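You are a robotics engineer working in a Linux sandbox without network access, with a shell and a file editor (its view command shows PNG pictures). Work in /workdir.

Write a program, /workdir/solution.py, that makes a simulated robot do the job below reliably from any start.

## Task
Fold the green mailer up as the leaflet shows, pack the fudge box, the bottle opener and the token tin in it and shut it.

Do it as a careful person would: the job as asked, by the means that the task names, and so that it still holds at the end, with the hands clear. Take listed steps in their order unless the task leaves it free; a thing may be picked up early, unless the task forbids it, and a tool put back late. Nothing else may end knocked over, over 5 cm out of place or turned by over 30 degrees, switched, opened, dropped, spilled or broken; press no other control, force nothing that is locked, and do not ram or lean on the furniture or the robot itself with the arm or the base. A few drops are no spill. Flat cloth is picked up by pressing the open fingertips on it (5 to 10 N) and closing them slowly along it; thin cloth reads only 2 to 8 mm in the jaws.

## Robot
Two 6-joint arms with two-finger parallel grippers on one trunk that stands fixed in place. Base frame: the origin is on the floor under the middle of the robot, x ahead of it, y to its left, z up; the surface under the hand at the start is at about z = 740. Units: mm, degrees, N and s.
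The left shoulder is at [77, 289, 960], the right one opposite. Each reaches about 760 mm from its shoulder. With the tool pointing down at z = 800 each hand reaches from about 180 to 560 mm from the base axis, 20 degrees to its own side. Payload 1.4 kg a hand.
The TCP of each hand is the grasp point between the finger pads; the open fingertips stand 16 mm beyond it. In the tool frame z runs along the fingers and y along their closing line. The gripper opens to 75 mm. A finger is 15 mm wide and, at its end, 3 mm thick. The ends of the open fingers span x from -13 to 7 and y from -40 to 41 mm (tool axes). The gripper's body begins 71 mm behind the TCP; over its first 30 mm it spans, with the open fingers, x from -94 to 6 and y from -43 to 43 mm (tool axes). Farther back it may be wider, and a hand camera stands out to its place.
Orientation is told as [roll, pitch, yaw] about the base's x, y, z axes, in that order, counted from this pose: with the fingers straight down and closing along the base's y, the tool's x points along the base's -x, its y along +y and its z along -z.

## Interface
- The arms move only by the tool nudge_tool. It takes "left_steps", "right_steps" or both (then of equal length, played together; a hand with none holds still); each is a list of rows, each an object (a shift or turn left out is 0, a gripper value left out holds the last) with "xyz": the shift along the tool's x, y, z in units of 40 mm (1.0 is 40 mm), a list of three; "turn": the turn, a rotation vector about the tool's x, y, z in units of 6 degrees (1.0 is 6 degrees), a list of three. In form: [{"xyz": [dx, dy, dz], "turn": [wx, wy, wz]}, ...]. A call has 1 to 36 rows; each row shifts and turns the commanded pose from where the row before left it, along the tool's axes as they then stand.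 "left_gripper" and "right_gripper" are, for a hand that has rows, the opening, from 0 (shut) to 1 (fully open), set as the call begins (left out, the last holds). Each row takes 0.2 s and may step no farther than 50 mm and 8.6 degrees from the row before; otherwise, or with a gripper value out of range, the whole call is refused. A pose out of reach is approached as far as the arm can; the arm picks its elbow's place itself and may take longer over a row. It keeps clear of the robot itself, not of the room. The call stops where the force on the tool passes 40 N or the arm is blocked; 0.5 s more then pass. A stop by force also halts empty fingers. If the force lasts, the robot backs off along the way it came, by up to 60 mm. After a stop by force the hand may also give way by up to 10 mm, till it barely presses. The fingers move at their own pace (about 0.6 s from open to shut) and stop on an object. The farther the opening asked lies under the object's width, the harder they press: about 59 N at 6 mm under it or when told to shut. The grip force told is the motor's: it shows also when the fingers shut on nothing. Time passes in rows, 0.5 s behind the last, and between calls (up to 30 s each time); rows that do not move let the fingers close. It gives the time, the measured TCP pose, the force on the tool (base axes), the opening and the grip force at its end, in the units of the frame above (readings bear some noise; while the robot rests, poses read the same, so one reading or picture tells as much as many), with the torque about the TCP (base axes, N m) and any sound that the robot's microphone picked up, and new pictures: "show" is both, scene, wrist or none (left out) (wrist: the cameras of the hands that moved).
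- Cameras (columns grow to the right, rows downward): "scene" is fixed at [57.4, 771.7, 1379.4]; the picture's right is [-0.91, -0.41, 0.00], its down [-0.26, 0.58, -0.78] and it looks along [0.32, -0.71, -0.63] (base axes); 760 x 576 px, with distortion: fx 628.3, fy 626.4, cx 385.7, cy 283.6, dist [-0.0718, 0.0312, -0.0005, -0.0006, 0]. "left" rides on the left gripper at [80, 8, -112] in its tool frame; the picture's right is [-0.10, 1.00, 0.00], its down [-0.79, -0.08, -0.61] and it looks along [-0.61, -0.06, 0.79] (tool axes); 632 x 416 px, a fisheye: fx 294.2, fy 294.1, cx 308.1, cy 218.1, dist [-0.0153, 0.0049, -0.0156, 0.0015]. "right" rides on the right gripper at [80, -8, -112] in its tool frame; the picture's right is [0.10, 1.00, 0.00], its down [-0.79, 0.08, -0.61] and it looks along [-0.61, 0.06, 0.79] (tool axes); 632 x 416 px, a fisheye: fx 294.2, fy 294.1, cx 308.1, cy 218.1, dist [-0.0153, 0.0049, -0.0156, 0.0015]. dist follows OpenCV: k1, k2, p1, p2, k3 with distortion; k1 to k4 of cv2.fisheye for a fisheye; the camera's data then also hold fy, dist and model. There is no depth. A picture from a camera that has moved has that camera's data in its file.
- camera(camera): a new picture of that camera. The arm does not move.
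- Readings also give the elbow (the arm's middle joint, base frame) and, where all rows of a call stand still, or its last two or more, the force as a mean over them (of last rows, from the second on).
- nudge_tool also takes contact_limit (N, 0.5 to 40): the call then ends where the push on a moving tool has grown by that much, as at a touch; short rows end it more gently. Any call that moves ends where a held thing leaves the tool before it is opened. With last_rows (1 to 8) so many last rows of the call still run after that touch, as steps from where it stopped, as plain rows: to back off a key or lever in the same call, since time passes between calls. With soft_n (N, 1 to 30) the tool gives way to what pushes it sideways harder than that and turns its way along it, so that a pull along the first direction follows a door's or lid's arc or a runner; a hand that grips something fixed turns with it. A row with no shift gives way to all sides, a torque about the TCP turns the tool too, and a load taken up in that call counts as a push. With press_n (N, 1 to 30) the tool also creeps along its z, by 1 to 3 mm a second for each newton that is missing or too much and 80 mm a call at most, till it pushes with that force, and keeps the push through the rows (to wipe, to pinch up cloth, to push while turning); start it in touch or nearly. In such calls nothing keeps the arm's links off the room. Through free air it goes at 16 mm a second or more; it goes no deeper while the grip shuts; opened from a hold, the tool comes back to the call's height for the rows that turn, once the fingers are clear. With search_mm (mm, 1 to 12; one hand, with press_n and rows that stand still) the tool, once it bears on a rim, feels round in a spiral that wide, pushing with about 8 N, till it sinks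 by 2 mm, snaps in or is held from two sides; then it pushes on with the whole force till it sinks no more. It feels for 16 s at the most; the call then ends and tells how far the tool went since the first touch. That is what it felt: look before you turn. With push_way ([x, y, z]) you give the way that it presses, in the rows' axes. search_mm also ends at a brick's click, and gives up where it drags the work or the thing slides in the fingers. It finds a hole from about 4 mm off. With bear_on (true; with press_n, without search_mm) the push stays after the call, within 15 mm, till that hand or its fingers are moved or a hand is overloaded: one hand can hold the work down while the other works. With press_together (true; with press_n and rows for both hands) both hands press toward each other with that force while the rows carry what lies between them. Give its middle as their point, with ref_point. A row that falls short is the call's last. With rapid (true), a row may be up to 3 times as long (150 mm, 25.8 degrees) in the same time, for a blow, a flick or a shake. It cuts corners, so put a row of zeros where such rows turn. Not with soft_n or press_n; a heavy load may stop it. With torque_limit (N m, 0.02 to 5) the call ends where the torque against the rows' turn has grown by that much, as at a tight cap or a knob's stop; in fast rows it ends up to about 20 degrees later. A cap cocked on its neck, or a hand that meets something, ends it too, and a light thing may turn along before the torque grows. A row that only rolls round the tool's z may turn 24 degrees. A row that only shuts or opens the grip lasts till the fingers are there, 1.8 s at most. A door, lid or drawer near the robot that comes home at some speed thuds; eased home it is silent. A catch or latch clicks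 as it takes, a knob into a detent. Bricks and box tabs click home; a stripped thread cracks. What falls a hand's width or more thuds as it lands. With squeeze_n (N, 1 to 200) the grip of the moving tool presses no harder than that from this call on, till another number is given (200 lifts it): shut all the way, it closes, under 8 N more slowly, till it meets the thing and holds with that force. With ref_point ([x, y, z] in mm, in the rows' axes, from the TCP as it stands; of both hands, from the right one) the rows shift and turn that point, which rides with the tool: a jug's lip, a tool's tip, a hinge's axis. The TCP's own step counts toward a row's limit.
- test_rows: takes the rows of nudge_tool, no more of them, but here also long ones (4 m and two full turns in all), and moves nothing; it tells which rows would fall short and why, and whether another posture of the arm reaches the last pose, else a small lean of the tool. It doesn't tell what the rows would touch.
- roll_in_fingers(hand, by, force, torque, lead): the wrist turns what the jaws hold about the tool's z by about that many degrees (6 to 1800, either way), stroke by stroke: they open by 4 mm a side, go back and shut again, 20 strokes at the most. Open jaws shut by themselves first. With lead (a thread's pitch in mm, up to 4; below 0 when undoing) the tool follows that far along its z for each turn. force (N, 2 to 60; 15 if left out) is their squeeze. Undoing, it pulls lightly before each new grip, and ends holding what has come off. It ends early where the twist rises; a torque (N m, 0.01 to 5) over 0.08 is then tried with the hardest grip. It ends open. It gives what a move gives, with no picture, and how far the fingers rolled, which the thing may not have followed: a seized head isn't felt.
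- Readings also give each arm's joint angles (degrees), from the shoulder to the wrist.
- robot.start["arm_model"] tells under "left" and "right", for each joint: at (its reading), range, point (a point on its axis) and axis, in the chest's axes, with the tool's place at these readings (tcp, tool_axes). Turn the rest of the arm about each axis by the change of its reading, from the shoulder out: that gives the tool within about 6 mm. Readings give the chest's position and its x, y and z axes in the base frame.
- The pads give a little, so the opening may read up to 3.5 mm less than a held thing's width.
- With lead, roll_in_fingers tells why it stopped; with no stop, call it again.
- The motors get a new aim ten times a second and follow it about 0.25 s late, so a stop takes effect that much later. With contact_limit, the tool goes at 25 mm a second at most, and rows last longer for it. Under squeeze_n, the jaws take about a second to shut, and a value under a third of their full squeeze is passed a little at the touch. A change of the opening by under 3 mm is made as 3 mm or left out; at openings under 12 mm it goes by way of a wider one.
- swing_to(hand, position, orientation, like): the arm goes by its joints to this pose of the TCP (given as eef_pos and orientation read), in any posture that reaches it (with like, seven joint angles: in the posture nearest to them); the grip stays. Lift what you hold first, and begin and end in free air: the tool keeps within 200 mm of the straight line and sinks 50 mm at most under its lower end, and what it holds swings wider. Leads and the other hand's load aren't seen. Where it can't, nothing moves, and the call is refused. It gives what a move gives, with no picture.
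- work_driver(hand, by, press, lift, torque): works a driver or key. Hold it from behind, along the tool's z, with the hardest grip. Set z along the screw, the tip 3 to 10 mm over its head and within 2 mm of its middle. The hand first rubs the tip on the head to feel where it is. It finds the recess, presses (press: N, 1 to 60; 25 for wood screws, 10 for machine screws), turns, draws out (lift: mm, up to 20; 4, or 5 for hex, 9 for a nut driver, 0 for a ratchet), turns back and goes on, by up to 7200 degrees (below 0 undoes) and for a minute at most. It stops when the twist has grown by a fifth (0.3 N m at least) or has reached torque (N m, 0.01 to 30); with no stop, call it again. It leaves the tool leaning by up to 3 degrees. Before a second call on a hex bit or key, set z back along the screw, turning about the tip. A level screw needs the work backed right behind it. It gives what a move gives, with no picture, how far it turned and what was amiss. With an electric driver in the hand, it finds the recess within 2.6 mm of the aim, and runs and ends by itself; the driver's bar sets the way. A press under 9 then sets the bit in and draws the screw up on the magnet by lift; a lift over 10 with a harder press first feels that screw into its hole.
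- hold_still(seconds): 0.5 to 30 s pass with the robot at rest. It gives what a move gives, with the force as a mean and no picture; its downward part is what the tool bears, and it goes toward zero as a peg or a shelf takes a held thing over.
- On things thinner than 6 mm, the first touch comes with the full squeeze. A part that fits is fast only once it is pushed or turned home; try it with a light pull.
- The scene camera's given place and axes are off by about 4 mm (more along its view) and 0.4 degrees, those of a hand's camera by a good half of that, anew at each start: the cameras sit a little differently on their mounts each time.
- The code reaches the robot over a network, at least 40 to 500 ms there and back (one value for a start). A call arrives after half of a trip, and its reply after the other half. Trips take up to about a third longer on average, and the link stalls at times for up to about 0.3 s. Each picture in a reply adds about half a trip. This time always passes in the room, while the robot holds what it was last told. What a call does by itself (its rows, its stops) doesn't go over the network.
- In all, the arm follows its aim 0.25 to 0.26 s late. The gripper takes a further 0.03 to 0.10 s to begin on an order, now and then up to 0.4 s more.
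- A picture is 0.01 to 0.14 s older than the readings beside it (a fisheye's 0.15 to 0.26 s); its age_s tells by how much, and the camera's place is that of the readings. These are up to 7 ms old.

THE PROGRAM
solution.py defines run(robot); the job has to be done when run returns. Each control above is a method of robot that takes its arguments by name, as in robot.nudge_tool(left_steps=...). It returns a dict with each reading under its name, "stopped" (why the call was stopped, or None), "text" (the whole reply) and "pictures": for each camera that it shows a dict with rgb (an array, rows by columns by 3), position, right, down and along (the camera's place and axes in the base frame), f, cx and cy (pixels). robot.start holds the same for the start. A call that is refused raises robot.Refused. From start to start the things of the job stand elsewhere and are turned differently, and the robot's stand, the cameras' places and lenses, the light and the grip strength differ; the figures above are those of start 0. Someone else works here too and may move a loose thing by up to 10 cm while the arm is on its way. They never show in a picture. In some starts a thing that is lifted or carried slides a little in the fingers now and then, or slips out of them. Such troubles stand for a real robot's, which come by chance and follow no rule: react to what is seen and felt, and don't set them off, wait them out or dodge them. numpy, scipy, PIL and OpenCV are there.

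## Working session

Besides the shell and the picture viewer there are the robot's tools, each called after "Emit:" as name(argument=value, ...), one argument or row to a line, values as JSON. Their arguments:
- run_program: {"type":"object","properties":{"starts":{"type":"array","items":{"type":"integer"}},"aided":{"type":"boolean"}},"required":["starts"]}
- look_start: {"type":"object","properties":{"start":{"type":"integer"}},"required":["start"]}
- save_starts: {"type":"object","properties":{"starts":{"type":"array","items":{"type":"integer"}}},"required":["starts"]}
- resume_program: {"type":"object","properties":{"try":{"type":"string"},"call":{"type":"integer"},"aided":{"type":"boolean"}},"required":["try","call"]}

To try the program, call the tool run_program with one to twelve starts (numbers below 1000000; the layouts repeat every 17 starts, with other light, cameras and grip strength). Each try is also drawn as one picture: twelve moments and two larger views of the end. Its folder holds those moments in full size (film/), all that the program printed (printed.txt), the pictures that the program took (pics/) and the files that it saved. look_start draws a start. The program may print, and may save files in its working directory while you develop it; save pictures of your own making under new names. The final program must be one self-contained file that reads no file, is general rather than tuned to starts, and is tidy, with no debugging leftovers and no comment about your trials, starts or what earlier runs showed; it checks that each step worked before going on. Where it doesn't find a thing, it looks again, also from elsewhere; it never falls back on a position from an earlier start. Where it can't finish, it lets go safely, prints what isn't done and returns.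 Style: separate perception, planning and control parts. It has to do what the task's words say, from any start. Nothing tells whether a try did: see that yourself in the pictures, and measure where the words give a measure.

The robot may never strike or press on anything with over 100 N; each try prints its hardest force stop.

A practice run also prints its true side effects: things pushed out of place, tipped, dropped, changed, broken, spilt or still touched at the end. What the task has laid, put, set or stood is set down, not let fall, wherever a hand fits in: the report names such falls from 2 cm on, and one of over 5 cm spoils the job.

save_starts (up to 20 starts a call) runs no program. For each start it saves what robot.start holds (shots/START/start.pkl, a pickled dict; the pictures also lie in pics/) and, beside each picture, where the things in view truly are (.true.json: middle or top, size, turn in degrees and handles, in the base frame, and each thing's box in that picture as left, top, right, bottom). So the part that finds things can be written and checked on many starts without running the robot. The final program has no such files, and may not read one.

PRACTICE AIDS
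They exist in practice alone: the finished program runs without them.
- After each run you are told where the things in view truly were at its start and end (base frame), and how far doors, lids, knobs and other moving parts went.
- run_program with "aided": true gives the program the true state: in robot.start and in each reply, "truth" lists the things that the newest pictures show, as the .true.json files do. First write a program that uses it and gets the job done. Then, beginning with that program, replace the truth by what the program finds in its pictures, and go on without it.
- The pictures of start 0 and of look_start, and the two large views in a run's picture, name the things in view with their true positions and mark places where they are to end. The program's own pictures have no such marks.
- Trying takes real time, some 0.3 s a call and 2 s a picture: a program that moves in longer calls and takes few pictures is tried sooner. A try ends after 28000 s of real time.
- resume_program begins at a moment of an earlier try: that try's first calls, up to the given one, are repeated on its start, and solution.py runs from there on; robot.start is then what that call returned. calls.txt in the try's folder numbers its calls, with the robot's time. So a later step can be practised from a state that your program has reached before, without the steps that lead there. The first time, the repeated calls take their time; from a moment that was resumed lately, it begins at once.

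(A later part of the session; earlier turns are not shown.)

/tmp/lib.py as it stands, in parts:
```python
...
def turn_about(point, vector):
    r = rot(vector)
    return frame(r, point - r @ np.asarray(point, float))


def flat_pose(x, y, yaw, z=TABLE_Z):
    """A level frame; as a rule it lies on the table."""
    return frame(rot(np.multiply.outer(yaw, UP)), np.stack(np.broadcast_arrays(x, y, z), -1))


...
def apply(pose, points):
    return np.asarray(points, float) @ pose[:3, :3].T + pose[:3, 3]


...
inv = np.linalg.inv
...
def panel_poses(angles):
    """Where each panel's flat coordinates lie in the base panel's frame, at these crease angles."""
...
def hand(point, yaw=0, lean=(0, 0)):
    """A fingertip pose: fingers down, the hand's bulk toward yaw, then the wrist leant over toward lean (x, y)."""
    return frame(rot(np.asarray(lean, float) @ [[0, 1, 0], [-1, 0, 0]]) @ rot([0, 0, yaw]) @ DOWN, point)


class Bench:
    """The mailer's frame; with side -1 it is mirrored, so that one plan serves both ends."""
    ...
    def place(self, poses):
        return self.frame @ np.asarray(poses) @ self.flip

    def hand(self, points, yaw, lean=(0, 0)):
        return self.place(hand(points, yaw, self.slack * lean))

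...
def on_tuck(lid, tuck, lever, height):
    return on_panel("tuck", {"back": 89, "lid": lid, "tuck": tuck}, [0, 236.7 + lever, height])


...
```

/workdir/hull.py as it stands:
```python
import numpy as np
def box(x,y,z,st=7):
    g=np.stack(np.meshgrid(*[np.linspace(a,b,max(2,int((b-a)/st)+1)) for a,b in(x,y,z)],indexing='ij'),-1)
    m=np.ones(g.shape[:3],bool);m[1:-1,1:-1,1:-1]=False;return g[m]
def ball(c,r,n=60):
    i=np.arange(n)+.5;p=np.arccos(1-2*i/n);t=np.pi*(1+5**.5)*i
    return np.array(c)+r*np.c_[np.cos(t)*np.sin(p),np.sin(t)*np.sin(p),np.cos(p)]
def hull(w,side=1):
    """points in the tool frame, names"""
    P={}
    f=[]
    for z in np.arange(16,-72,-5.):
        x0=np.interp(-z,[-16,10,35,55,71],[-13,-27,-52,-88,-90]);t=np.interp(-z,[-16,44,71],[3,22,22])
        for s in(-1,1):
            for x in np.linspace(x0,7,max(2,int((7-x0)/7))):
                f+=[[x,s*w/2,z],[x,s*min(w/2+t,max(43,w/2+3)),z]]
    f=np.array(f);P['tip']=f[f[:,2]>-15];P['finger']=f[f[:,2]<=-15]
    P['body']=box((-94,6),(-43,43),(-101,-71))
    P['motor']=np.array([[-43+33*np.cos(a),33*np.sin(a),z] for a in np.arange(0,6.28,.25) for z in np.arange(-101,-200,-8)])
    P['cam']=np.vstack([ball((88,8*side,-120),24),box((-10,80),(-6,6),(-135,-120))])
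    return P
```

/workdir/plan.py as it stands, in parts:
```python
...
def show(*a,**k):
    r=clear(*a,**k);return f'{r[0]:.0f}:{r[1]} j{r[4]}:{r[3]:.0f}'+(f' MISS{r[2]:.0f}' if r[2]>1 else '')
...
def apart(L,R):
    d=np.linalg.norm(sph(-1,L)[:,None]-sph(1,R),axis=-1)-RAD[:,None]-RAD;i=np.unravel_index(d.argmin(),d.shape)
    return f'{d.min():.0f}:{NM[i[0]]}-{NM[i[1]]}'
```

```bash
cd /workdir && ./sg 051_start20 14 99 "M,lid,tuck flap,L lid wing,R lid wing" | cut -c1-170 | sed -E 's/steer \[[^]]*\]/st/' | head -64
```

```text
== 14 crease the lid 999.2
1007.4 creasing [15.9 87.8 222.7] lag [-0.9 -2.9 -1] w 0 F [1 8] M=[394 5 741 -89 0]
1009.1 creasing [15 29.9 218.9] lag [-0 -5.3 -0.3] w 0 F [3 8] lid=8.4 tuck=10.8
1011 creasing [14.5 -16.2 197.9] lag [0.5 -8.3 -2] w 0 F [2 7] M=[392 4 741 -90 0] lid=25.2 tuck=12.3
1012.5 creasing [13.5 -51.6 163.7] lag [1.5 -4.7 -2.3] w 0 F [0 6] lid=44.6 tuck=12.9
1013.8 creasing [12.1 -51.5 131.2] lag [2.9 1.1 -0.3] w 0 F [0 5] Lw=-3.9 Rw=-2.6 lid=57.5
1015.4 creasing [13.4 -47.7 95.7] lag [1.6 11.8 3.4] w 0 F [0 5] M=[401 6 742 -88 0] Rw=-15.5 lid=74.9 tuck=12.1
1016.7 creasing [12.8 -42 70.3] lag [2.2 7.5 4.3] w 0 F [1 5] M=[401 6 741 -88 0] Rw=-24.8 lid=87.7 tuck=11.8
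1022.4 held M=[402 6 741 -88 0] Rw=-24.9 lid=87.8 tuck=10.6
1030.3 SEEN [411.4 -0.5] -88.8 lid:53 tuck:8 Lw:-12 Rw:-11
   ERR [0.5 0.4 -0.1] {'Li': [90 85]}
== 15 fold the wings 1030.3
1039 wing [125.1 7.2 112] lag [-3.1 0.5 1.2] w 70.4 F [4 5] Lw=-11.4 M=[402 6 742 -88 0] Rw=-11.4
1039 wing [124.4 7.6 110.1] lag [-2.4 0 3.1] w 70.1 F [4 5] 
1041.8 wing [125.5 14.6 118.2] lag [-3.5 0.4 1.8] w 2.2 F [5 5] M=[419 6 742 -90 0]
1041.8 wing [124.2 15.4 116.4] lag [-2.2 -0.4 3.6] w 2.2 F [5 5] 
1044 wing [125.2 48.9 131.3] lag [-3.2 -3.7 3.1] w 2.2 F [6 5] M=[420 6 746 -90 4] lid=17.2
1044 wing [124.3 49 129] lag [-2.3 -3.8 5.4] w 2 F [6 5] 
1046.8 wing [112.8 18.5 124.7] lag [-3.3 0.4 4.1] w 2.2 F [6 4] Lw=51.2 M=[418 7 746 -91 3] Rw=47.4
1046.8 wing [109.6 19.1 126.3] lag [-0.1 -0.1 2.6] w 2.2 F [6 4] 
1049.5 wing [83.7 7.5 123.7] lag [0.2 3.6 3.5] w 2.2 F [6 7] Lw=92.4 M=[422 5 743 -89 1] Rw=95.5 lid=13.2
1049.5 wing [85.3 14.7 122.7] lag [-1.4 -3.6 4.5] w 2.2 F [6 7] 
1051.3 wing [83.8 -5.2 112.7] lag [0.1 4.3 2.9] w 2.2 F [2 5] Lw=93.6 M=[420 7 742 -90 0] Rw=94.2 lid=22.9
1051.3 wing [84.5 -1.3 111.8] lag [-0.6 0.4 3.8] w 2.2 F [2 5] 
1053.5 wing [85.8 -17.2 90.1] lag [-0 3.3 4] w 2.2 F [4 3] Lw=91.1 M=[419 7 741 -90 0] Rw=91.2
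1053.5 wing [86.6 -14 91.6] lag [-0.9 0.2 2.6] w 2 F [4 3] 
1055.8 let go [87.6 -48.3 104.2] lag [-2.5 -0.5 -1.3] w 16.1 F [5 6] Lw=86.8 M=[421 7 741 -89 0] Rw=87 tuck=-2.1
1055.8 let go [85.2 -45.2 107.6] lag [-0 -2.7 -1.7] w 16 F [5 6] 
1061.3 SEEN [430.8 0.3] -89.9 lid:35 tuck:4 Lw:87 Rw:92
   ERR [0.9 0.4 -0.2] {'tuck': [4 -2] 'Li': [90 85] 'Rw': [92 87]}
== 16 tuck the lid in 1061.3
1072.5 lid down [-3 -54.1 163.9] lag [3 -4.4 3] w 0 F [6 10] Lw=88 M=[420 7 741 -90 0] Rw=88 lid=50.0
1075 SEEN [429 7.1] -90.1 lid:47 tuck:1
   ERR [0.1 7.2 0.6] {'Li': [90 85] 'Rw': [92 88]}
   override pose
1082.2 at edge [6.3 -81.8 170.6] lag [1.6 2.7 -1.2] w 0 F [9 7] 
1083.5 st [1.6 -84.2 159.2] lag [6.3 -0.6 3] w 0 F [8 9] Lw=88.1 M=[420 9 741 -91 0] Rw=88.1 lid=52.8 tuck=4.9
1083.5 st [-12.8 64.3 36.8] lag [1.5 2.4 5.2] w 0 F [8 9] 
1084.8 st [1.6 -94.3 142.7] lag [6.4 0.9 -1.2] w 0 F [6 5] Lw=88.3 Rw=88.3 lid=58.9 tuck=5.4
1084.8 st [-13 63.5 36.8] lag [1.7 3.2 5.2] w 0 F [6 5] 
1086.2 st [1.4 -99.9 130] lag [6.8 6.3 -3.5] w 0 F [5 12] Lw=88.4 M=[420 10 741 -91 0] Rw=88.4 lid=63.5 tuck=5.6
1086.2 st [-13.5 64.3 37] lag [2.2 2.4 5] w 0 F [5 12] 
1087.6 st [0.4 -103.4 114] lag [8 13.1 -2.4] w 0 F [5 4] Lw=88.5 M=[423 11 742 -91 0] Rw=88.5 lid=68.5 tuck=7.5
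1087.6 st [-14.1 66.3 37] lag [2.8 0.5 5] w 0 F [5 4] 
1089 st [-1 -98.4 98.8] lag [9.6 15 -1.2] w 0 F [4 9] Lw=88.6 M=[431 12 741 -91 0] Rw=88.6 lid=72.8 tuck=9.6
1089 st [-15.2 74.5 37.7] lag [3.9 -7.8 4.3] w 0 F [4 9] 
1090.3 st [-1.8 -94.9 87] lag [10.5 19.7 0.2] w 0 F [4 5] Lw=88.7 M=[436 11 742 -92 0] Rw=88.7 lid=76.1 tuck=11.7
1090.3 st [-14.4 80.1 38] lag [3.1 -13.4 4] w 0 F [4 5] 
1091.4 st [-2.4 -92.3 78] lag [11.3 26.9 3.2] w 0 F [5 11] M=[440 11 742 -92 0] lid=78.3 tuck=13.2
1091.4 st [-14.5 84.1 38.6] lag [3.2 -17.4 3.4] w 0 F [5 11] 
1097.2 held M=[442 11 742 -92 0] lid=78.4 tuck=13.1
1099.8 released [7.6 -116 128.1] lag [0.7 -1.6 -0.1] w 0 F [5 1] Lw=88.3 M=[434 6 741 -91 0] Rw=88.3 lid=59.7 tuck=2.2
1103.8 SEEN [441 -1.2] -92 lid:59 tuck:0
   ERR [0.1 -0 -0.3] {'Li': [90 85] 'Rw': [92 88]}
1110.5 at face [-4 -52.1 162.4] lag [1.5 -0.8 2.4] w 48.5 F [5 10] M=[432 6 741 -91 0] lid=59.3
1111.7 st [-7.7 -53.3 156.7] lag [5.2 -5.2 -2] w 48.4 F [4 8] lid=60.3
1111.7 st [-8.4 71.1 42] lag [-1.6 -6.1 -0] w 0 F [4 8] 
1113.2 st [-4.9 -38.7 129.1] lag [2.4 -2.6 -0.2] w 48.4 F [3 7] Lw=88.5 Rw=88.5 lid=68.7 tuck=2.4
1113.2 st [-11.2 63.9 40.8] lag [1.2 1.1 1.2] w 0 F [3 7] 
1114.4 st [-4.5 -32.2 121.2] lag [2 -3.2 -1.2] w 48.4 F [7 2] Lw=88.6 Rw=88.6 lid=70.8 tuck=2.3
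1114.4 st [-11.3 63.7 40.8] lag [1.3 1.3 1.2] w 0 F [7 2] 
1115.7 st [-3.6 -32.3 109] lag [1.4 3.4 1.3] w 48.5 F [9 4] Lw=88.7 Rw=88.7 lid=75.3
1115.7 st [-11.6 63.5 41] lag [1.6 1.5 1] w 0 F [9 4] 
1116.8 st [-3.2 -33.7 96.4] lag [1.2 6.9 4] w 48.6 F [8 6] Lw=88.8 Rw=88.8 lid=81.1
```

```bash
cd /workdir && ./sg 050_start76 15 99 "M,lid,tuck flap" | cut -c1-170 | sed -E 's/steer \[[^]]*\]/st/' | sed -n '14,60p'
```

```text
907.4 wing [85 -15.2 92.4] lag [0.8 1.3 1.8] w 2 F [6 1] Lw=91.5 M=[435 -4 742 -90 0] Rw=91.7
907.4 wing [85.5 -14.2 90] lag [0.3 0.3 4.2] w 2 F [6 1] 
910 let go [84.7 -47 104.8] lag [0.4 -1.7 -1.9] w 16.2 F [6 5] Lw=86.9 M=[435 -4 741 -90 0] Rw=87.1 tuck=-1.9
910 let go [85.5 -45.3 106.2] lag [-0.4 -2.6 -0.4] w 16 F [6 5] 
915.7 SEEN [430.5 1] -90.2 lid:36 tuck:4 Lw:87 Rw:92
   ERR [1.3 0.2 -0.7] {'tuck': [4 -2] 'Rfe': [85 90] 'Rw': [92 87]}
== 16 tuck the lid in 915.7
927.9 lid down [-2.7 -53.1 165.6] lag [2.7 -5.3 1.4] w 0 F [7 10] Lw=88 M=[433 -4 741 -91 0] Rw=88 lid=48.5 tuck=3.6
930.6 SEEN [426.2 3.9] -91.3 lid:46 tuck:1
   ERR [-1 3.1 -0.9] {'Rbe': [84 90] 'Rw': [92 88]}
937.8 at edge [8.4 -79 172.3] lag [-0.5 1.7 -1] w 0 F [10 9] lid=48.6 tuck=3.7
939.2 st [1.2 -83.7 160] lag [6.7 0.7 4.2] w 0 F [6 9] Lw=88.1 M=[433 -1 741 -93 0] Rw=88.1 lid=50.7 tuck=10.4
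939.2 st [-10.3 64.5 33.7] lag [1.7 4.7 8.3] w 0 F [6 9] 
940.7 st [0.2 -93.3 142.3] lag [7.8 -0 -0.8] w 0 F [5 6] Lw=88.2 M=[433 0 741 -93 0] Rw=88.2 lid=55.8 tuck=15.4
940.7 st [-10.4 64.1 33.8] lag [1.9 5.1 8.2] w 0 F [5 6] 
942.2 st [0.8 -97.1 130.2] lag [7.4 3.5 -3.7] w 0 F [6 2] Lw=88.3 M=[434 0 741 -93 0] Rw=88.3 lid=59.4 tuck=17.8
942.2 st [-11.2 65.1 35.6] lag [2.7 4 6.4] w 0 F [6 2] 
943.7 st [-0.2 -98.2 113.7] lag [8.6 8 -2.1] w 0 F [5 10] Lw=88.4 M=[437 1 741 -93 0] Rw=88.4 lid=63.5 tuck=22.7
943.7 st [-13.1 69.7 36.9] lag [4.6 -0.6 5.1] w 0 F [5 10] 
945.2 st [-0.6 -94.6 98.2] lag [9.2 11.2 -0.5] w 0 F [3 4] M=[441 0 741 -93 0] lid=65.2 tuck=33.1
945.2 st [-12.6 73 37.6] lag [4.1 -3.8 4.4] w 0 F [3 4] 
946.8 st [-1.9 -83.9 85.7] lag [10.6 8.7 1.5] w 0 F [3 12] M=[448 1 741 -93 0] lid=64.5 tuck=47.0
946.8 st [-12.8 80.1 37.9] lag [4.3 -10.9 4.1] w 0 F [3 12] 
948 st [-0.9 -63 82.6] lag [9.7 -2.4 -1.5] w 0 F [2 5] Lw=88.1 M=[448 0 741 -93 0] Rw=88.2 lid=55.5 tuck=77.8
948 st [-12.5 80 37.8] lag [4 -10.8 4.2] w 0 F [2 5] 
953.9 held Lw=88 M=[444 -2 741 -93 0] Rw=88 lid=48.8 tuck=95.6
956.5 released [11.5 -114.7 127.9] lag [-3.2 -2.9 0.1] w 0 F [6 5] M=[443 -2 741 -93 0] lid=48.5 tuck=53.7
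960.8 SEEN [438.1 7.1] -92.3 lid:46 tuck:54
   ERR [1 4.2 0.1] {'Rbe': [84 90] 'Rw': [92 88]}
   override pose
968 at face [-3.2 -44.7 157.4] lag [0.7 0.2 -1.4] w 47.6 F [2 7] lid=48.1
969.2 st [-2.6 -41.3 147] lag [0 -2.6 -1.7] w 47.6 F [5 10] lid=48.2 tuck=64.7
969.2 st [-10.5 65.5 37.1] lag [0.5 -0.5 4.8] w 0 F [5 10] 
970.7 st [-3 -37.7 131.5] lag [0.5 -3.6 -2.6] w 47.6 F [4 1] Lw=88.1 Rw=88.1 lid=51.1 tuck=83.5
970.7 st [-10.5 65.3 37.1] lag [0.5 -0.3 4.9] w 0 F [4 1] 
972 st [-3.8 -37.4 116.8] lag [1.4 1.9 3.2] w 47.8 F [8 7] Lw=88.2 Rw=88.2 lid=55.9 tuck=91.1
972 st [-10.6 65.4 37.1] lag [0.6 -0.4 4.9] w 0 F [8 7] 
973.4 st [-4.4 -29.6 110.6] lag [2.3 0.7 -0.3] w 47.8 F [8 3] lid=56.5 tuck=104.3
973.4 st [-11 65.4 37.6] lag [1 -0.4 4.4] w 0 F [8 3] 
974.6 st [-4.7 -30.8 97.1] lag [2.7 4 3.3] w 47.8 F [9 3] Lw=88.4 M=[444 -1 741 -93 0] Rw=88.4 lid=62.8 tuck=105.2
974.6 st [-10.9 65.3 38.2] lag [0.9 -0.4 3.8] w 0 F [9 3] 
975.9 st [-4.5 -31.3 87.8] lag [2.6 2.8 0.8] w 47.8 F [6 3] Lw=88.5 Rw=88.5 lid=66.2 tuck=103.7
975.9 st [-11.7 66 40.5] lag [1.7 -1 1.5] w 0 F [6 3] 
977.1 st [-3.5 -31.5 84.4] lag [1.6 1.7 -3.3] w 48.1 F [8 5] lid=68.5
977.1 st [-12.1 66 40.9] lag [2.1 -1 1.1] w 0 F [8 5] 
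978.8 st [-1.1 -29.8 80.6] lag [2.9 -6.2 2] w 58.1 F [5 6] M=[445 -1 741 -93 0] lid=69.1 tuck=103.0
978.8 st [-10.6 66.4 43.2] lag [0.6 -1.4 -1.2] w 0 F [5 6] 
```

```bash
cd /workdir && cat src/e_see.py
```

```text
# ======================================================================
# Perception: the table, the things on it and the mailer
# ======================================================================

def best_match(view, parts, plane, reach, cell, yaws):
    """Search a plane near its origin for a flat shape. Returns a score (1 at best) and the shape's pose."""
    height, band = parts[0].top, int(7 / cell) + 1
    half = int((max(np.linalg.norm(o, axis=1).max() for part in parts for o in part.outlines) + 25) / cell) + band
    nx, ny = np.int32(np.broadcast_to(reach, 2) / cell) + half
    y, x = np.mgrid[-ny:ny + 1, -nx:nx + 1] * cell
    colours = view.colours_at(apply(plane, np.dstack([x, y, np.full(x.shape, height)])))
    own = [np.float32(np.where(colours == UNSEEN, 0.3, np.isin(colours, part.colours))) for part in parts]
    foreign = np.maximum(own[0], 0.6 * np.float32(~np.isin(colours, [UNSEEN, WOOD, GREEN])))
    eye = apply(inv(plane), view.pose[:3, 3]) if np.max(reach) < 60 else 1e6 * UP
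    best = -1, plane
    for yaw in yaws:
        masks = np.zeros((len(parts), 2 * half + 1, 2 * half + 1), np.uint8)
        for mask, part in zip(masks, parts):
            for outline in part.outlines:
                corners = np.asarray(outline) @ rot(yaw * UP)[:2, :2].T - eye[:2]
                corners = np.vstack([eye[:2] + corners * (eye[2] - height) / (eye[2] - z) for z in (part.bottom, part.top)])
                cv2.fillConvexPoly(mask, cv2.convexHull(np.int32((corners / cell + half) * 8)), 1, shift=3)
        whole = masks.max(0)
        ring = cv2.dilate(whole, cv2.getStructuringElement(cv2.MORPH_ELLIPSE, (2 * band + 1,) * 2)) - whole
        score = sum(weight * cv2.matchTemplate(image, np.float32(mask / mask.sum()), cv2.TM_CCORR)
                    for weight, image, mask in zip([part.weight for part in parts] + [-1], own + [foreign], [*masks, ring]))
        if score.max() > best[0]:
            row, column = np.unravel_index(score.argmax(), score.shape)
            best = score.max(), plane @ flat_pose((column + half - nx) * cell, (row + half - ny) * cell, yaw, 0)
    return best


def find_item(view, item, plane, reach):
    """The score and the pose of an item that lies on this plane, within reach of its origin."""
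    if np.max(reach) > 15:
        yaws = [0] if item.round else np.arange(-84, 276 if len(item.parts) > 1 else 96, 12)
        plane = best_match(view, item.parts, plane, reach, 4 if np.max(reach) > 60 else 2, yaws)[1]
    return best_match(view, item.parts, plane, 12, 1, [0] if item.round else np.arange(-10, 11, 2))


class Table:
    """The open part of the table top: from its near edge to the leaflet's foot, and from its right to its left edge."""

    def __init__(self, views):
        xs, ys = np.arange(60, 1000, 8), np.arange(-720, 721, 8)
        colours = np.array([view.colours_at(flat_pose(xs[:, None], ys, 0)[..., :3, 3]) for view in views])
        votes = np.sign((colours == WOOD).sum(0) - (colours == GREY).sum(0)) + 0.02 * (colours == GREEN).any(0) - 0.01
        ahead = votes.cumsum(0)
        self.near = np.median(xs[ahead[xs < 500].argmin(0)][np.abs(ys) < 450]) + 4
        self.far = np.percentile(xs[xs > 500][ahead[xs > 500].argmax(0)][np.abs(ys) < 180], 25)
        across = votes[(xs > self.near + 30) & (xs < 520)].cumsum(1)
        self.right, self.left = np.median(ys[across.argmin(1)]), np.median(ys[across.argmax(1)])

    def room(self, points):
        """How far points lie inside the open part."""
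        x, y = np.moveaxis(points[..., :2], -1, 0)
        return np.minimum.reduce([x - self.near, self.far - x, y - self.right, self.left - y])


def rim_edges(view, camera, reach):
    """Where green gives way to the table near each rim point of the flat blank; camera is in the blank's frame."""
    uv, seen = view.project(RIM, camera)
    tangent = unit(view.project(RIM + np.cross(RIM_NORMALS, UP), camera)[0] - uv)
    normal = tangent[:, ::-1] * [1, -1]
    normal *= np.sign(((view.project(RIM + RIM_NORMALS, camera)[0] - uv) * normal).sum(1))[:, None]
    steps = np.arange(-reach - 4, reach + 4.1, 0.5)
    across = uv[:, None] + steps[:, None] * normal[:, None]
    green = sample(cv2.GaussianBlur(view.rgb[..., 1] - view.rgb[..., 0], (0, 0), 0.7), across)
    colours = sample(view.colours, across, cv2.INTER_NEAREST)
    drop = green[:, 6:-10] - green[:, 10:-6]
    i, k = np.arange(len(RIM)), np.clip(drop.argmax(1), 1, drop.shape[1] - 2)
    a, b, c = drop[i, k - 1], drop[i, k], drop[i, k + 1]
    offset = steps[k + 8] + 0.5 * np.clip(0.5 * (a - c) / (a - 2 * b + c - 1e-6), -1, 1)
    return uv + offset[:, None] * normal, normal, seen & (colours[i, k + 2] == GREEN) & (colours[i, k + 15] == WOOD)


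def fit_camera_to_blank(view, camera):
    """The camera's pose in the flat blank's frame, from a guess of it; None if too little of the rim fits."""
    step = np.zeros(6)
    for reach in (30, 20, 12, 6, 3, 3):
        edges, normal, seen = rim_edges(view, nudged(camera, step), reach)
        if seen.sum() < 30:
            return None

        def misfit(steps):
            return 3 * ((view.project(RIM[seen], nudged(camera, steps))[0] - edges[seen]) * normal[seen]).sum(-1)

        for tolerance in (reach, reach / 2, reach / 2):
            step = improve(misfit, step, 0, np.repeat([30.0, 6], 3), tolerance)
    uv, inside = view.project(RIM + 6 * RIM_NORMALS, nudged(camera, step))
    visible = inside & np.isin(sample(view.colours, uv[None], cv2.INTER_NEAREST)[0], [WOOD, GREEN])
    return nudged(camera, step) if (np.abs(misfit(step)) < 2.5).sum() > max(80, 0.65 * visible.sum()) else None


def sight_blank(view, expected=None):
    """The camera's pose in the flat blank's frame, or None. The blank is searched for if it is not where expected."""
    card = [Part([GREEN], 1, [panel[3] for panel in PANELS.values()], 0, BOARD)]

    def guesses():
        if expected is not None:
            yield expected
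            yield best_match(view, card, expected, 100, 6, np.arange(-12, 13, 4))[1]
        matches = [best_match(view, card, flat_pose(420, 0, 0), (260, 340), 8, yaw + np.arange(0, 30, 6)) for yaw in range(0, 360, 30)]
        yield from (pose for _, pose in sorted(matches, key=lambda match: -match[0])[:6])

    for guess in guesses():
        camera = fit_camera_to_blank(view, inv(guess) @ view.pose)
        if camera is not None and (view.pose @ inv(camera))[2, 2] > 0.98:
            return camera
    return None


CREASES = list(PANELS)[1:]
EDGES = [outline_points(panel[3], 5) for panel in PANELS.values()]
EDGE_PANEL = np.concatenate([[number] * len(points) for number, points in enumerate(EDGES)])
EDGE_POINTS = np.pad(np.vstack(EDGES), ((0, 0), (0, 1)))


def mailer_poses(states):
    """The poses of all panels; a state is x, y, yaw and the crease angles."""
    states = np.moveaxis(states, -1, 0)
    box = flat_pose(*states[:3])
    return np.stack([box @ pose for pose in panel_poses(dict(zip(CREASES, states[3:]))).values()], -3)


class Silhouette:
    """Where green borders on the table in one view."""

    def __init__(self, view):
        self.view = view
        green = np.uint8(view.colours == GREEN)
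        rows, columns = (index[::2] for index in np.nonzero(green > cv2.erode(green, np.ones((3, 3), np.uint8))))
        smooth = cv2.GaussianBlur(view.greenness, (0, 0), 0.7)
        slope = np.stack([cv2.Sobel(smooth, -1, *order)[rows, columns] / 8 for order in ((1, 0), (0, 1))], -1)
        outward = np.clip((smooth[rows, columns] - 0.27) / (np.linalg.norm(slope, axis=1) + 1e-6), -2, 2)
        normals = -unit(slope)
        rim = np.column_stack([columns, rows]) + outward[:, None] * normals
        if len(rim):
            beside = sample(view.colours, rim + np.multiply.outer([-2, 3.5, 6], normals), cv2.INTER_NEAREST)
            clean = (beside.T == [GREEN, WOOD, WOOD]).all(1)
            rim, normals = rim[clean], normals[clean]
        self.rim, self.normals = rim, normals

    def pairs(self, poses):
        """Edge points of the model (panel, point) that should move to a rim pixel, along a direction; and how far."""
        view = self.view
        eye = (inv(poses) @ view.pose[:, 3])[EDGE_PANEL, :3]
        points = EDGE_POINTS + np.outer(eye[:, 2] > 0, BOARD * UP)
        uv, seen = view.project(place_points(poses, EDGE_PANEL, points))
        covered = np.zeros(view.colours.shape, np.uint8)
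        for number in range(len(EDGES)):
            cv2.fillPoly(covered, [np.int32(uv[EDGE_PANEL == number] * 4)], 1, shift=2)
        bare = np.nonzero(sample(covered, self.rim[None] + 2 * self.normals, cv2.INTER_NEAREST)[0] == 0)[0]
        on_table = sample(view.colours, uv[None], cv2.INTER_NEAREST)[0] == WOOD
        astray = np.nonzero(on_table & seen & (np.abs(unit(eye - points)[:, 2]) > 0.12))[0]
        model = np.concatenate([astray, spatial.cKDTree(uv).query(self.rim[bare] + 0.7 * self.normals[bare])[1]])
        rim = np.concatenate([spatial.cKDTree(self.rim).query(uv[astray])[1], bare])
        offset = self.rim[rim] - uv[model]
        way = np.where(np.linalg.norm(offset, axis=1, keepdims=True) > 6, unit(offset), self.normals[rim])
        return EDGE_PANEL[model], points[model], self.rim[rim], way, np.abs((offset * way).sum(1))


def place_points(poses, panels, points):
    poses = poses[..., panels, :3, :]
    return np.einsum("...ij,...j->...i", poses[..., :3], points) + poses[..., 3]


def mismatch(silhouettes, state):
    """How many rim points the mailer misses in this state."""
    misses = np.concatenate([silhouette.pairs(mailer_poses(state))[-1] for silhouette in silhouettes])
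    return np.clip(misses / 4 - 0.25, 0, 1).sum()


def fit_mailer(silhouettes, expected, spread):
    """Fit the folded mailer to silhouettes, from a guess of its state."""
    state = expected
    for tolerance in (12, 12, 8, 8, 5, 3, 2, 1, 1, 0.7, 0.7):
        pairs = [silhouette.pairs(mailer_poses(state)) for silhouette in silhouettes]

        def misfit(states):
            poses = mailer_poses(states)
            return np.concatenate([((s.view.project(place_points(poses, panels, points))[0] - rim) * way).sum(-1)
                                   for s, (panels, points, rim, way, _) in zip(silhouettes, pairs)], -1) / 2

        state = improve(misfit, state, expected, spread, tolerance)
    return state


def measure_mailer(views, box, angles, changes):
    """The mailer's pose and crease angles, or None. changes: the angles that the last step was meant to leave."""
    silhouettes = [s for s in map(Silhouette, views) if len(s.rim) > 20]
    points = sum(len(s.rim) for s in silhouettes)
    before, after = (np.array([*box[:2, 3], yaw_of(box)] + [a[name] for name in CREASES]) for a in (angles, {**angles, **changes}))
    spread = np.array([30, 30, 15] + [30.0 if name in changes else 2.0 for name in CREASES])
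    guesses = [after] + [before + share * (after - before) for share in (0, 0.7, 0.35) if changes]
    guesses += [after + np.pad(step, (0, len(CREASES))) for step in np.vstack([np.diag([60, 60, 25]), -np.diag([60, 60, 25])])]
    least, best = 0.35 * points, None
    for number, guess in enumerate(guesses if silhouettes else []):
        state = fit_mailer(silhouettes, guess, spread)
        missed = mismatch(silhouettes, state)
        if missed < least:
            least, best = missed, state
        if least < 0.05 * points and (number or not changes):
            break
    log("fit", round(least / (points + 1e-9), 3), [len(s.rim) for s in silhouettes])
    if best is None:
        return None
    for crease in range(len(best) - 1, 2, -1):   # what the silhouettes do not show stays as expected
        plain = np.where(np.arange(len(best)) == crease, after, best)
        if mismatch(silhouettes, plain) < least + 2.5 + 0.15 * abs(best - after)[crease]:
            best = plain
    return flat_pose(*best[:3]), dict(zip(CREASES, best[3:]))


def calibrate(arms, blank):
    """Fit the arms' error models to their sightings of the flat blank. Returns the blank's pose."""
    def misfit(guesses):
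        blanks, misses = flat_pose(*guesses[:, -3:].T)[:, None], []
        for arm, errors in zip(arms, np.split(guesses[:, None, :-3], len(arms), -1)):
            if arm.sightings:
                q, cameras = map(np.array, zip(*arm.sightings))
                miss = gap(blanks @ cameras @ inv(arm.mount), arm.chain.true_pose(q, errors))
                misses.append((miss / [.7, .7, .7, .15, .15, .15]).reshape(len(guesses), -1))
        return np.hstack(misses)

    guess = np.concatenate([arm.errors for arm in arms] + [[*blank[:2, 3], yaw_of(blank)]])
    expected = np.concatenate([ERROR_MEAN] * len(arms) + [guess[-3:]])
    spread = np.concatenate([ERROR_SPREAD] * len(arms) + [[100, 100, 30]])
    for tolerance in (30, 6, 3):
        guess = improve(misfit, guess, expected, spread, tolerance)
    for arm, errors in zip(arms, np.split(guess[:-3], len(arms))):
        arm.errors = errors
    log("misfit", np.sort(np.abs(misfit(guess[None])[0]))[-3:])
    return flat_pose(*guess[-3:])


def fit_mount(view, nominal, tips):
    """The camera's place on the hand, from the pixels at which it sees the fingertips."""
    def misfit(steps):
        return (view.project(FINGER_CORNERS, frame(origin=steps) @ nominal)[0] - tips).reshape(len(steps), -1) / 0.6

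    return frame(origin=improve(misfit, np.zeros(3), 0, np.full(3, 2.0), 100)) @ nominal
```

```bash
cd /workdir && cat > p1_.py <<'E'
from plan import *
box=flat_pose(415,3,-89)
A=lambda lid,tuck,w=88:{'back':w,'front':w,'lid':lid,'tuck':tuck,**{(e,s):84 for e in('front ear','back ear') for s in(-1,1)}}
def strad(width,tilt,height,out=0,lean=-28,y=-10,yaw=90):
    toe=np.array([100.5+out,y,height]);return turn_about(toe,[0,tilt,0])@hand(toe-[width/2,0,0],yaw,(0,lean))
ears=[('front ear',-1),('back ear',-1)]
ST=((47,48,53,8),(47,18,54,0),(47,5,44,0),(47,0,33,0),(28,-3,20,0),(11,-5,23,0),(11,-3,15,0))
print([show(-1,Bench(box,-1).place(strad(*s)),box,A(1,22),w=s[0],names=['front','lid','tuck',('wing',-1)]) for s in ST])
for x,y,yaw,lean in((46,-20,86,(14,-21)),(46,-15,86,(13,-24)),(50,-13,86,(11,-25)),(54,-13,86,(9,-25)),(46,-12,70,(13,-22)),(46,-14,60,(13,-18))):
    P=Bench(box,-1).hand([x,y,2],yaw,lean);print(x,y,yaw,lean,show(-1,P,box,A(1,22,83),names=ears),'|',show(-1,P,box,A(1,22,83),names=['front','back']),'|',show(-1,P,box,A(1,22)),[apart(P,Bench(box,1).place(strad(*s))) for s in ST[2:]])
for yaw,lean in((15,(-5,-12)),(0,(-5,-8)),(25,(-4,-15))):
    P=Bench(box,1).hand([90,-10,65],yaw,lean);print(yaw,lean,show(1,P,box,A(1,22)),apart(Bench(box,-1).hand([46,-15,102],86,(13,-24)),P))
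# right_walls / raise_side
for lean in (-46,-20):
    P=Bench(box,1).hand([96,29 if lean<-30 else -29,42],90,(0,lean));print('ear',lean,show(1,P,box,A(1,22),w=36))
print('tip',show(1,Bench(box,1).hand([35,-61,44],180,(8,-2)),box,A(1,22),w=45), show(1,Bench(box,1).hand([125,-15,75],90,(48,-8)),box,A(1,22)))
E
python3 p1_.py; rm p1_.py
```

```text
['32:finger-wing j3:34', '25:body-tuck j3:49', '23:j5m-tuck j3:57', '19:j5m-tuck j3:60', '16:finger-front j3:60', '18:finger-front j3:60', '14:finger-front j3:58']
46 -20 86 (14, -21) 8:body-front ear j3:58 | 12:finger-front j3:58 | 9:j5m-tuck j3:58 ['58:bodyB-bodyB', '37:j5m-j5m', '33:j5m-j5m', '36:j5m-j5m', '42:j5m-j5m']
46 -15 86 (13, -24) 7:body-front ear j3:57 | 12:finger-front j3:57 | 15:j5m-tuck j3:57 ['55:j5m-j5m', '33:j5m-j5m', '29:j5m-j5m', '32:j5m-j5m', '38:j5m-j5m']
50 -13 86 (11, -25) 8:body-front ear j3:57 | 13:finger-front j3:57 | 16:j5m-tuck j3:57 ['53:j5m-j5m', '30:j5m-j5m', '26:j5m-j5m', '29:j5m-j5m', '35:j5m-j5m']
54 -13 86 (9, -25) 10:body-front ear j3:58 | 13:finger-front j3:58 | 16:j5m-tuck j3:58 ['50:j5m-j5m', '27:j5m-j5m', '24:j5m-j5m', '26:j5m-j5m', '32:j5m-j5m']
46 -12 70 (13, -22) 5:body-front ear j3:57 | 8:body-front j3:57 | 7:j5m-tuck j3:57 ['70:j5m-j5m', '47:j5m-j5m', '44:j5m-j5m', '46:j5m-j5m', '52:j5m-j5m']
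46 -14 60 (13, -18) 5:finger-front ear j6:56 | 5:body-front j6:56 | 1:j5m-tuck j6:56 ['79:j5m-j5m', '57:j5m-j5m', '53:j5m-j5m', '55:j5m-j5m', '61:j5m-j5m']
15 (-5, -12) 6:j5m-tuck j6:15 21:bodyB-cam
0 (-5, -8) 3:j5m-tuck j6:2 MISS1 0:bodyB-cam
25 (-4, -15) 10:j5m-tuck j6:25 40:boom-cam
ear -46 24:finger-lid j3:49
ear -20 9:j5m-tuck j3:63
tip 29:j5m-tuck j4:49 24:finger-wing j5:41
```

```bash
cd /workdir && cp -r src src_051
cat ed.py; python3 - <<'E'
import sys;sys.path.insert(0,'/tmp')
from lib import *
from scipy.optimize import brentq
for t in(10,20,35,50,55,58,62,66):
    f=lambda l:apply(inv(panel_poses({'back':89,'lid':l,'tuck':t})['tuck']),[0,-60.3,64.1])
    l=brentq(lambda l:f(l)[2]-2.6,70,95);print(t,round(l,1),round(f(l)[1]-236.7,1),on_tuck(l,t,48,-3).round())
for l,t in((70,30),(62,45),(55,60),(50,75),(47,95)): print(l,t,on_tuck(l,t,58,1.3).round())
E
```

```text
def edit(f,*pairs):
    f='/workdir/'+f;s=open(f).read()
    for a,b in pairs:
        assert s.count(a)==1,(a,s.count(a));s=s.replace(a,b)
    open(f,'w').write(s)
def cut(f,a,b,new=''):
    f='/workdir/'+f;s=open(f).read();i=s.index(a);j=s.index(b,i) if b else len(s);open(f,'w').write(s[:i]+new+s[j:])
10 90.0 6.0 [   0. -103.   63.]
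20 89.5 6.5 [   0. -101.   56.]
35 88.5 7.7 [  0. -97.  47.]
50 87.1 10.0 [  0. -91.  41.]
55 86.4 11.1 [  0. -88.  39.]
58 85.9 11.9 [  0. -87.  39.]
62 85.2 13.2 [  0. -84.  38.]
66 84.4 14.9 [  0. -82.  38.]
70 30 [   0. -104.   96.]
62 45 [  0. -96. 104.]
55 60 [  0. -86. 108.]
50 75 [  0. -75. 107.]
47 95 [  0. -59.  99.]
```

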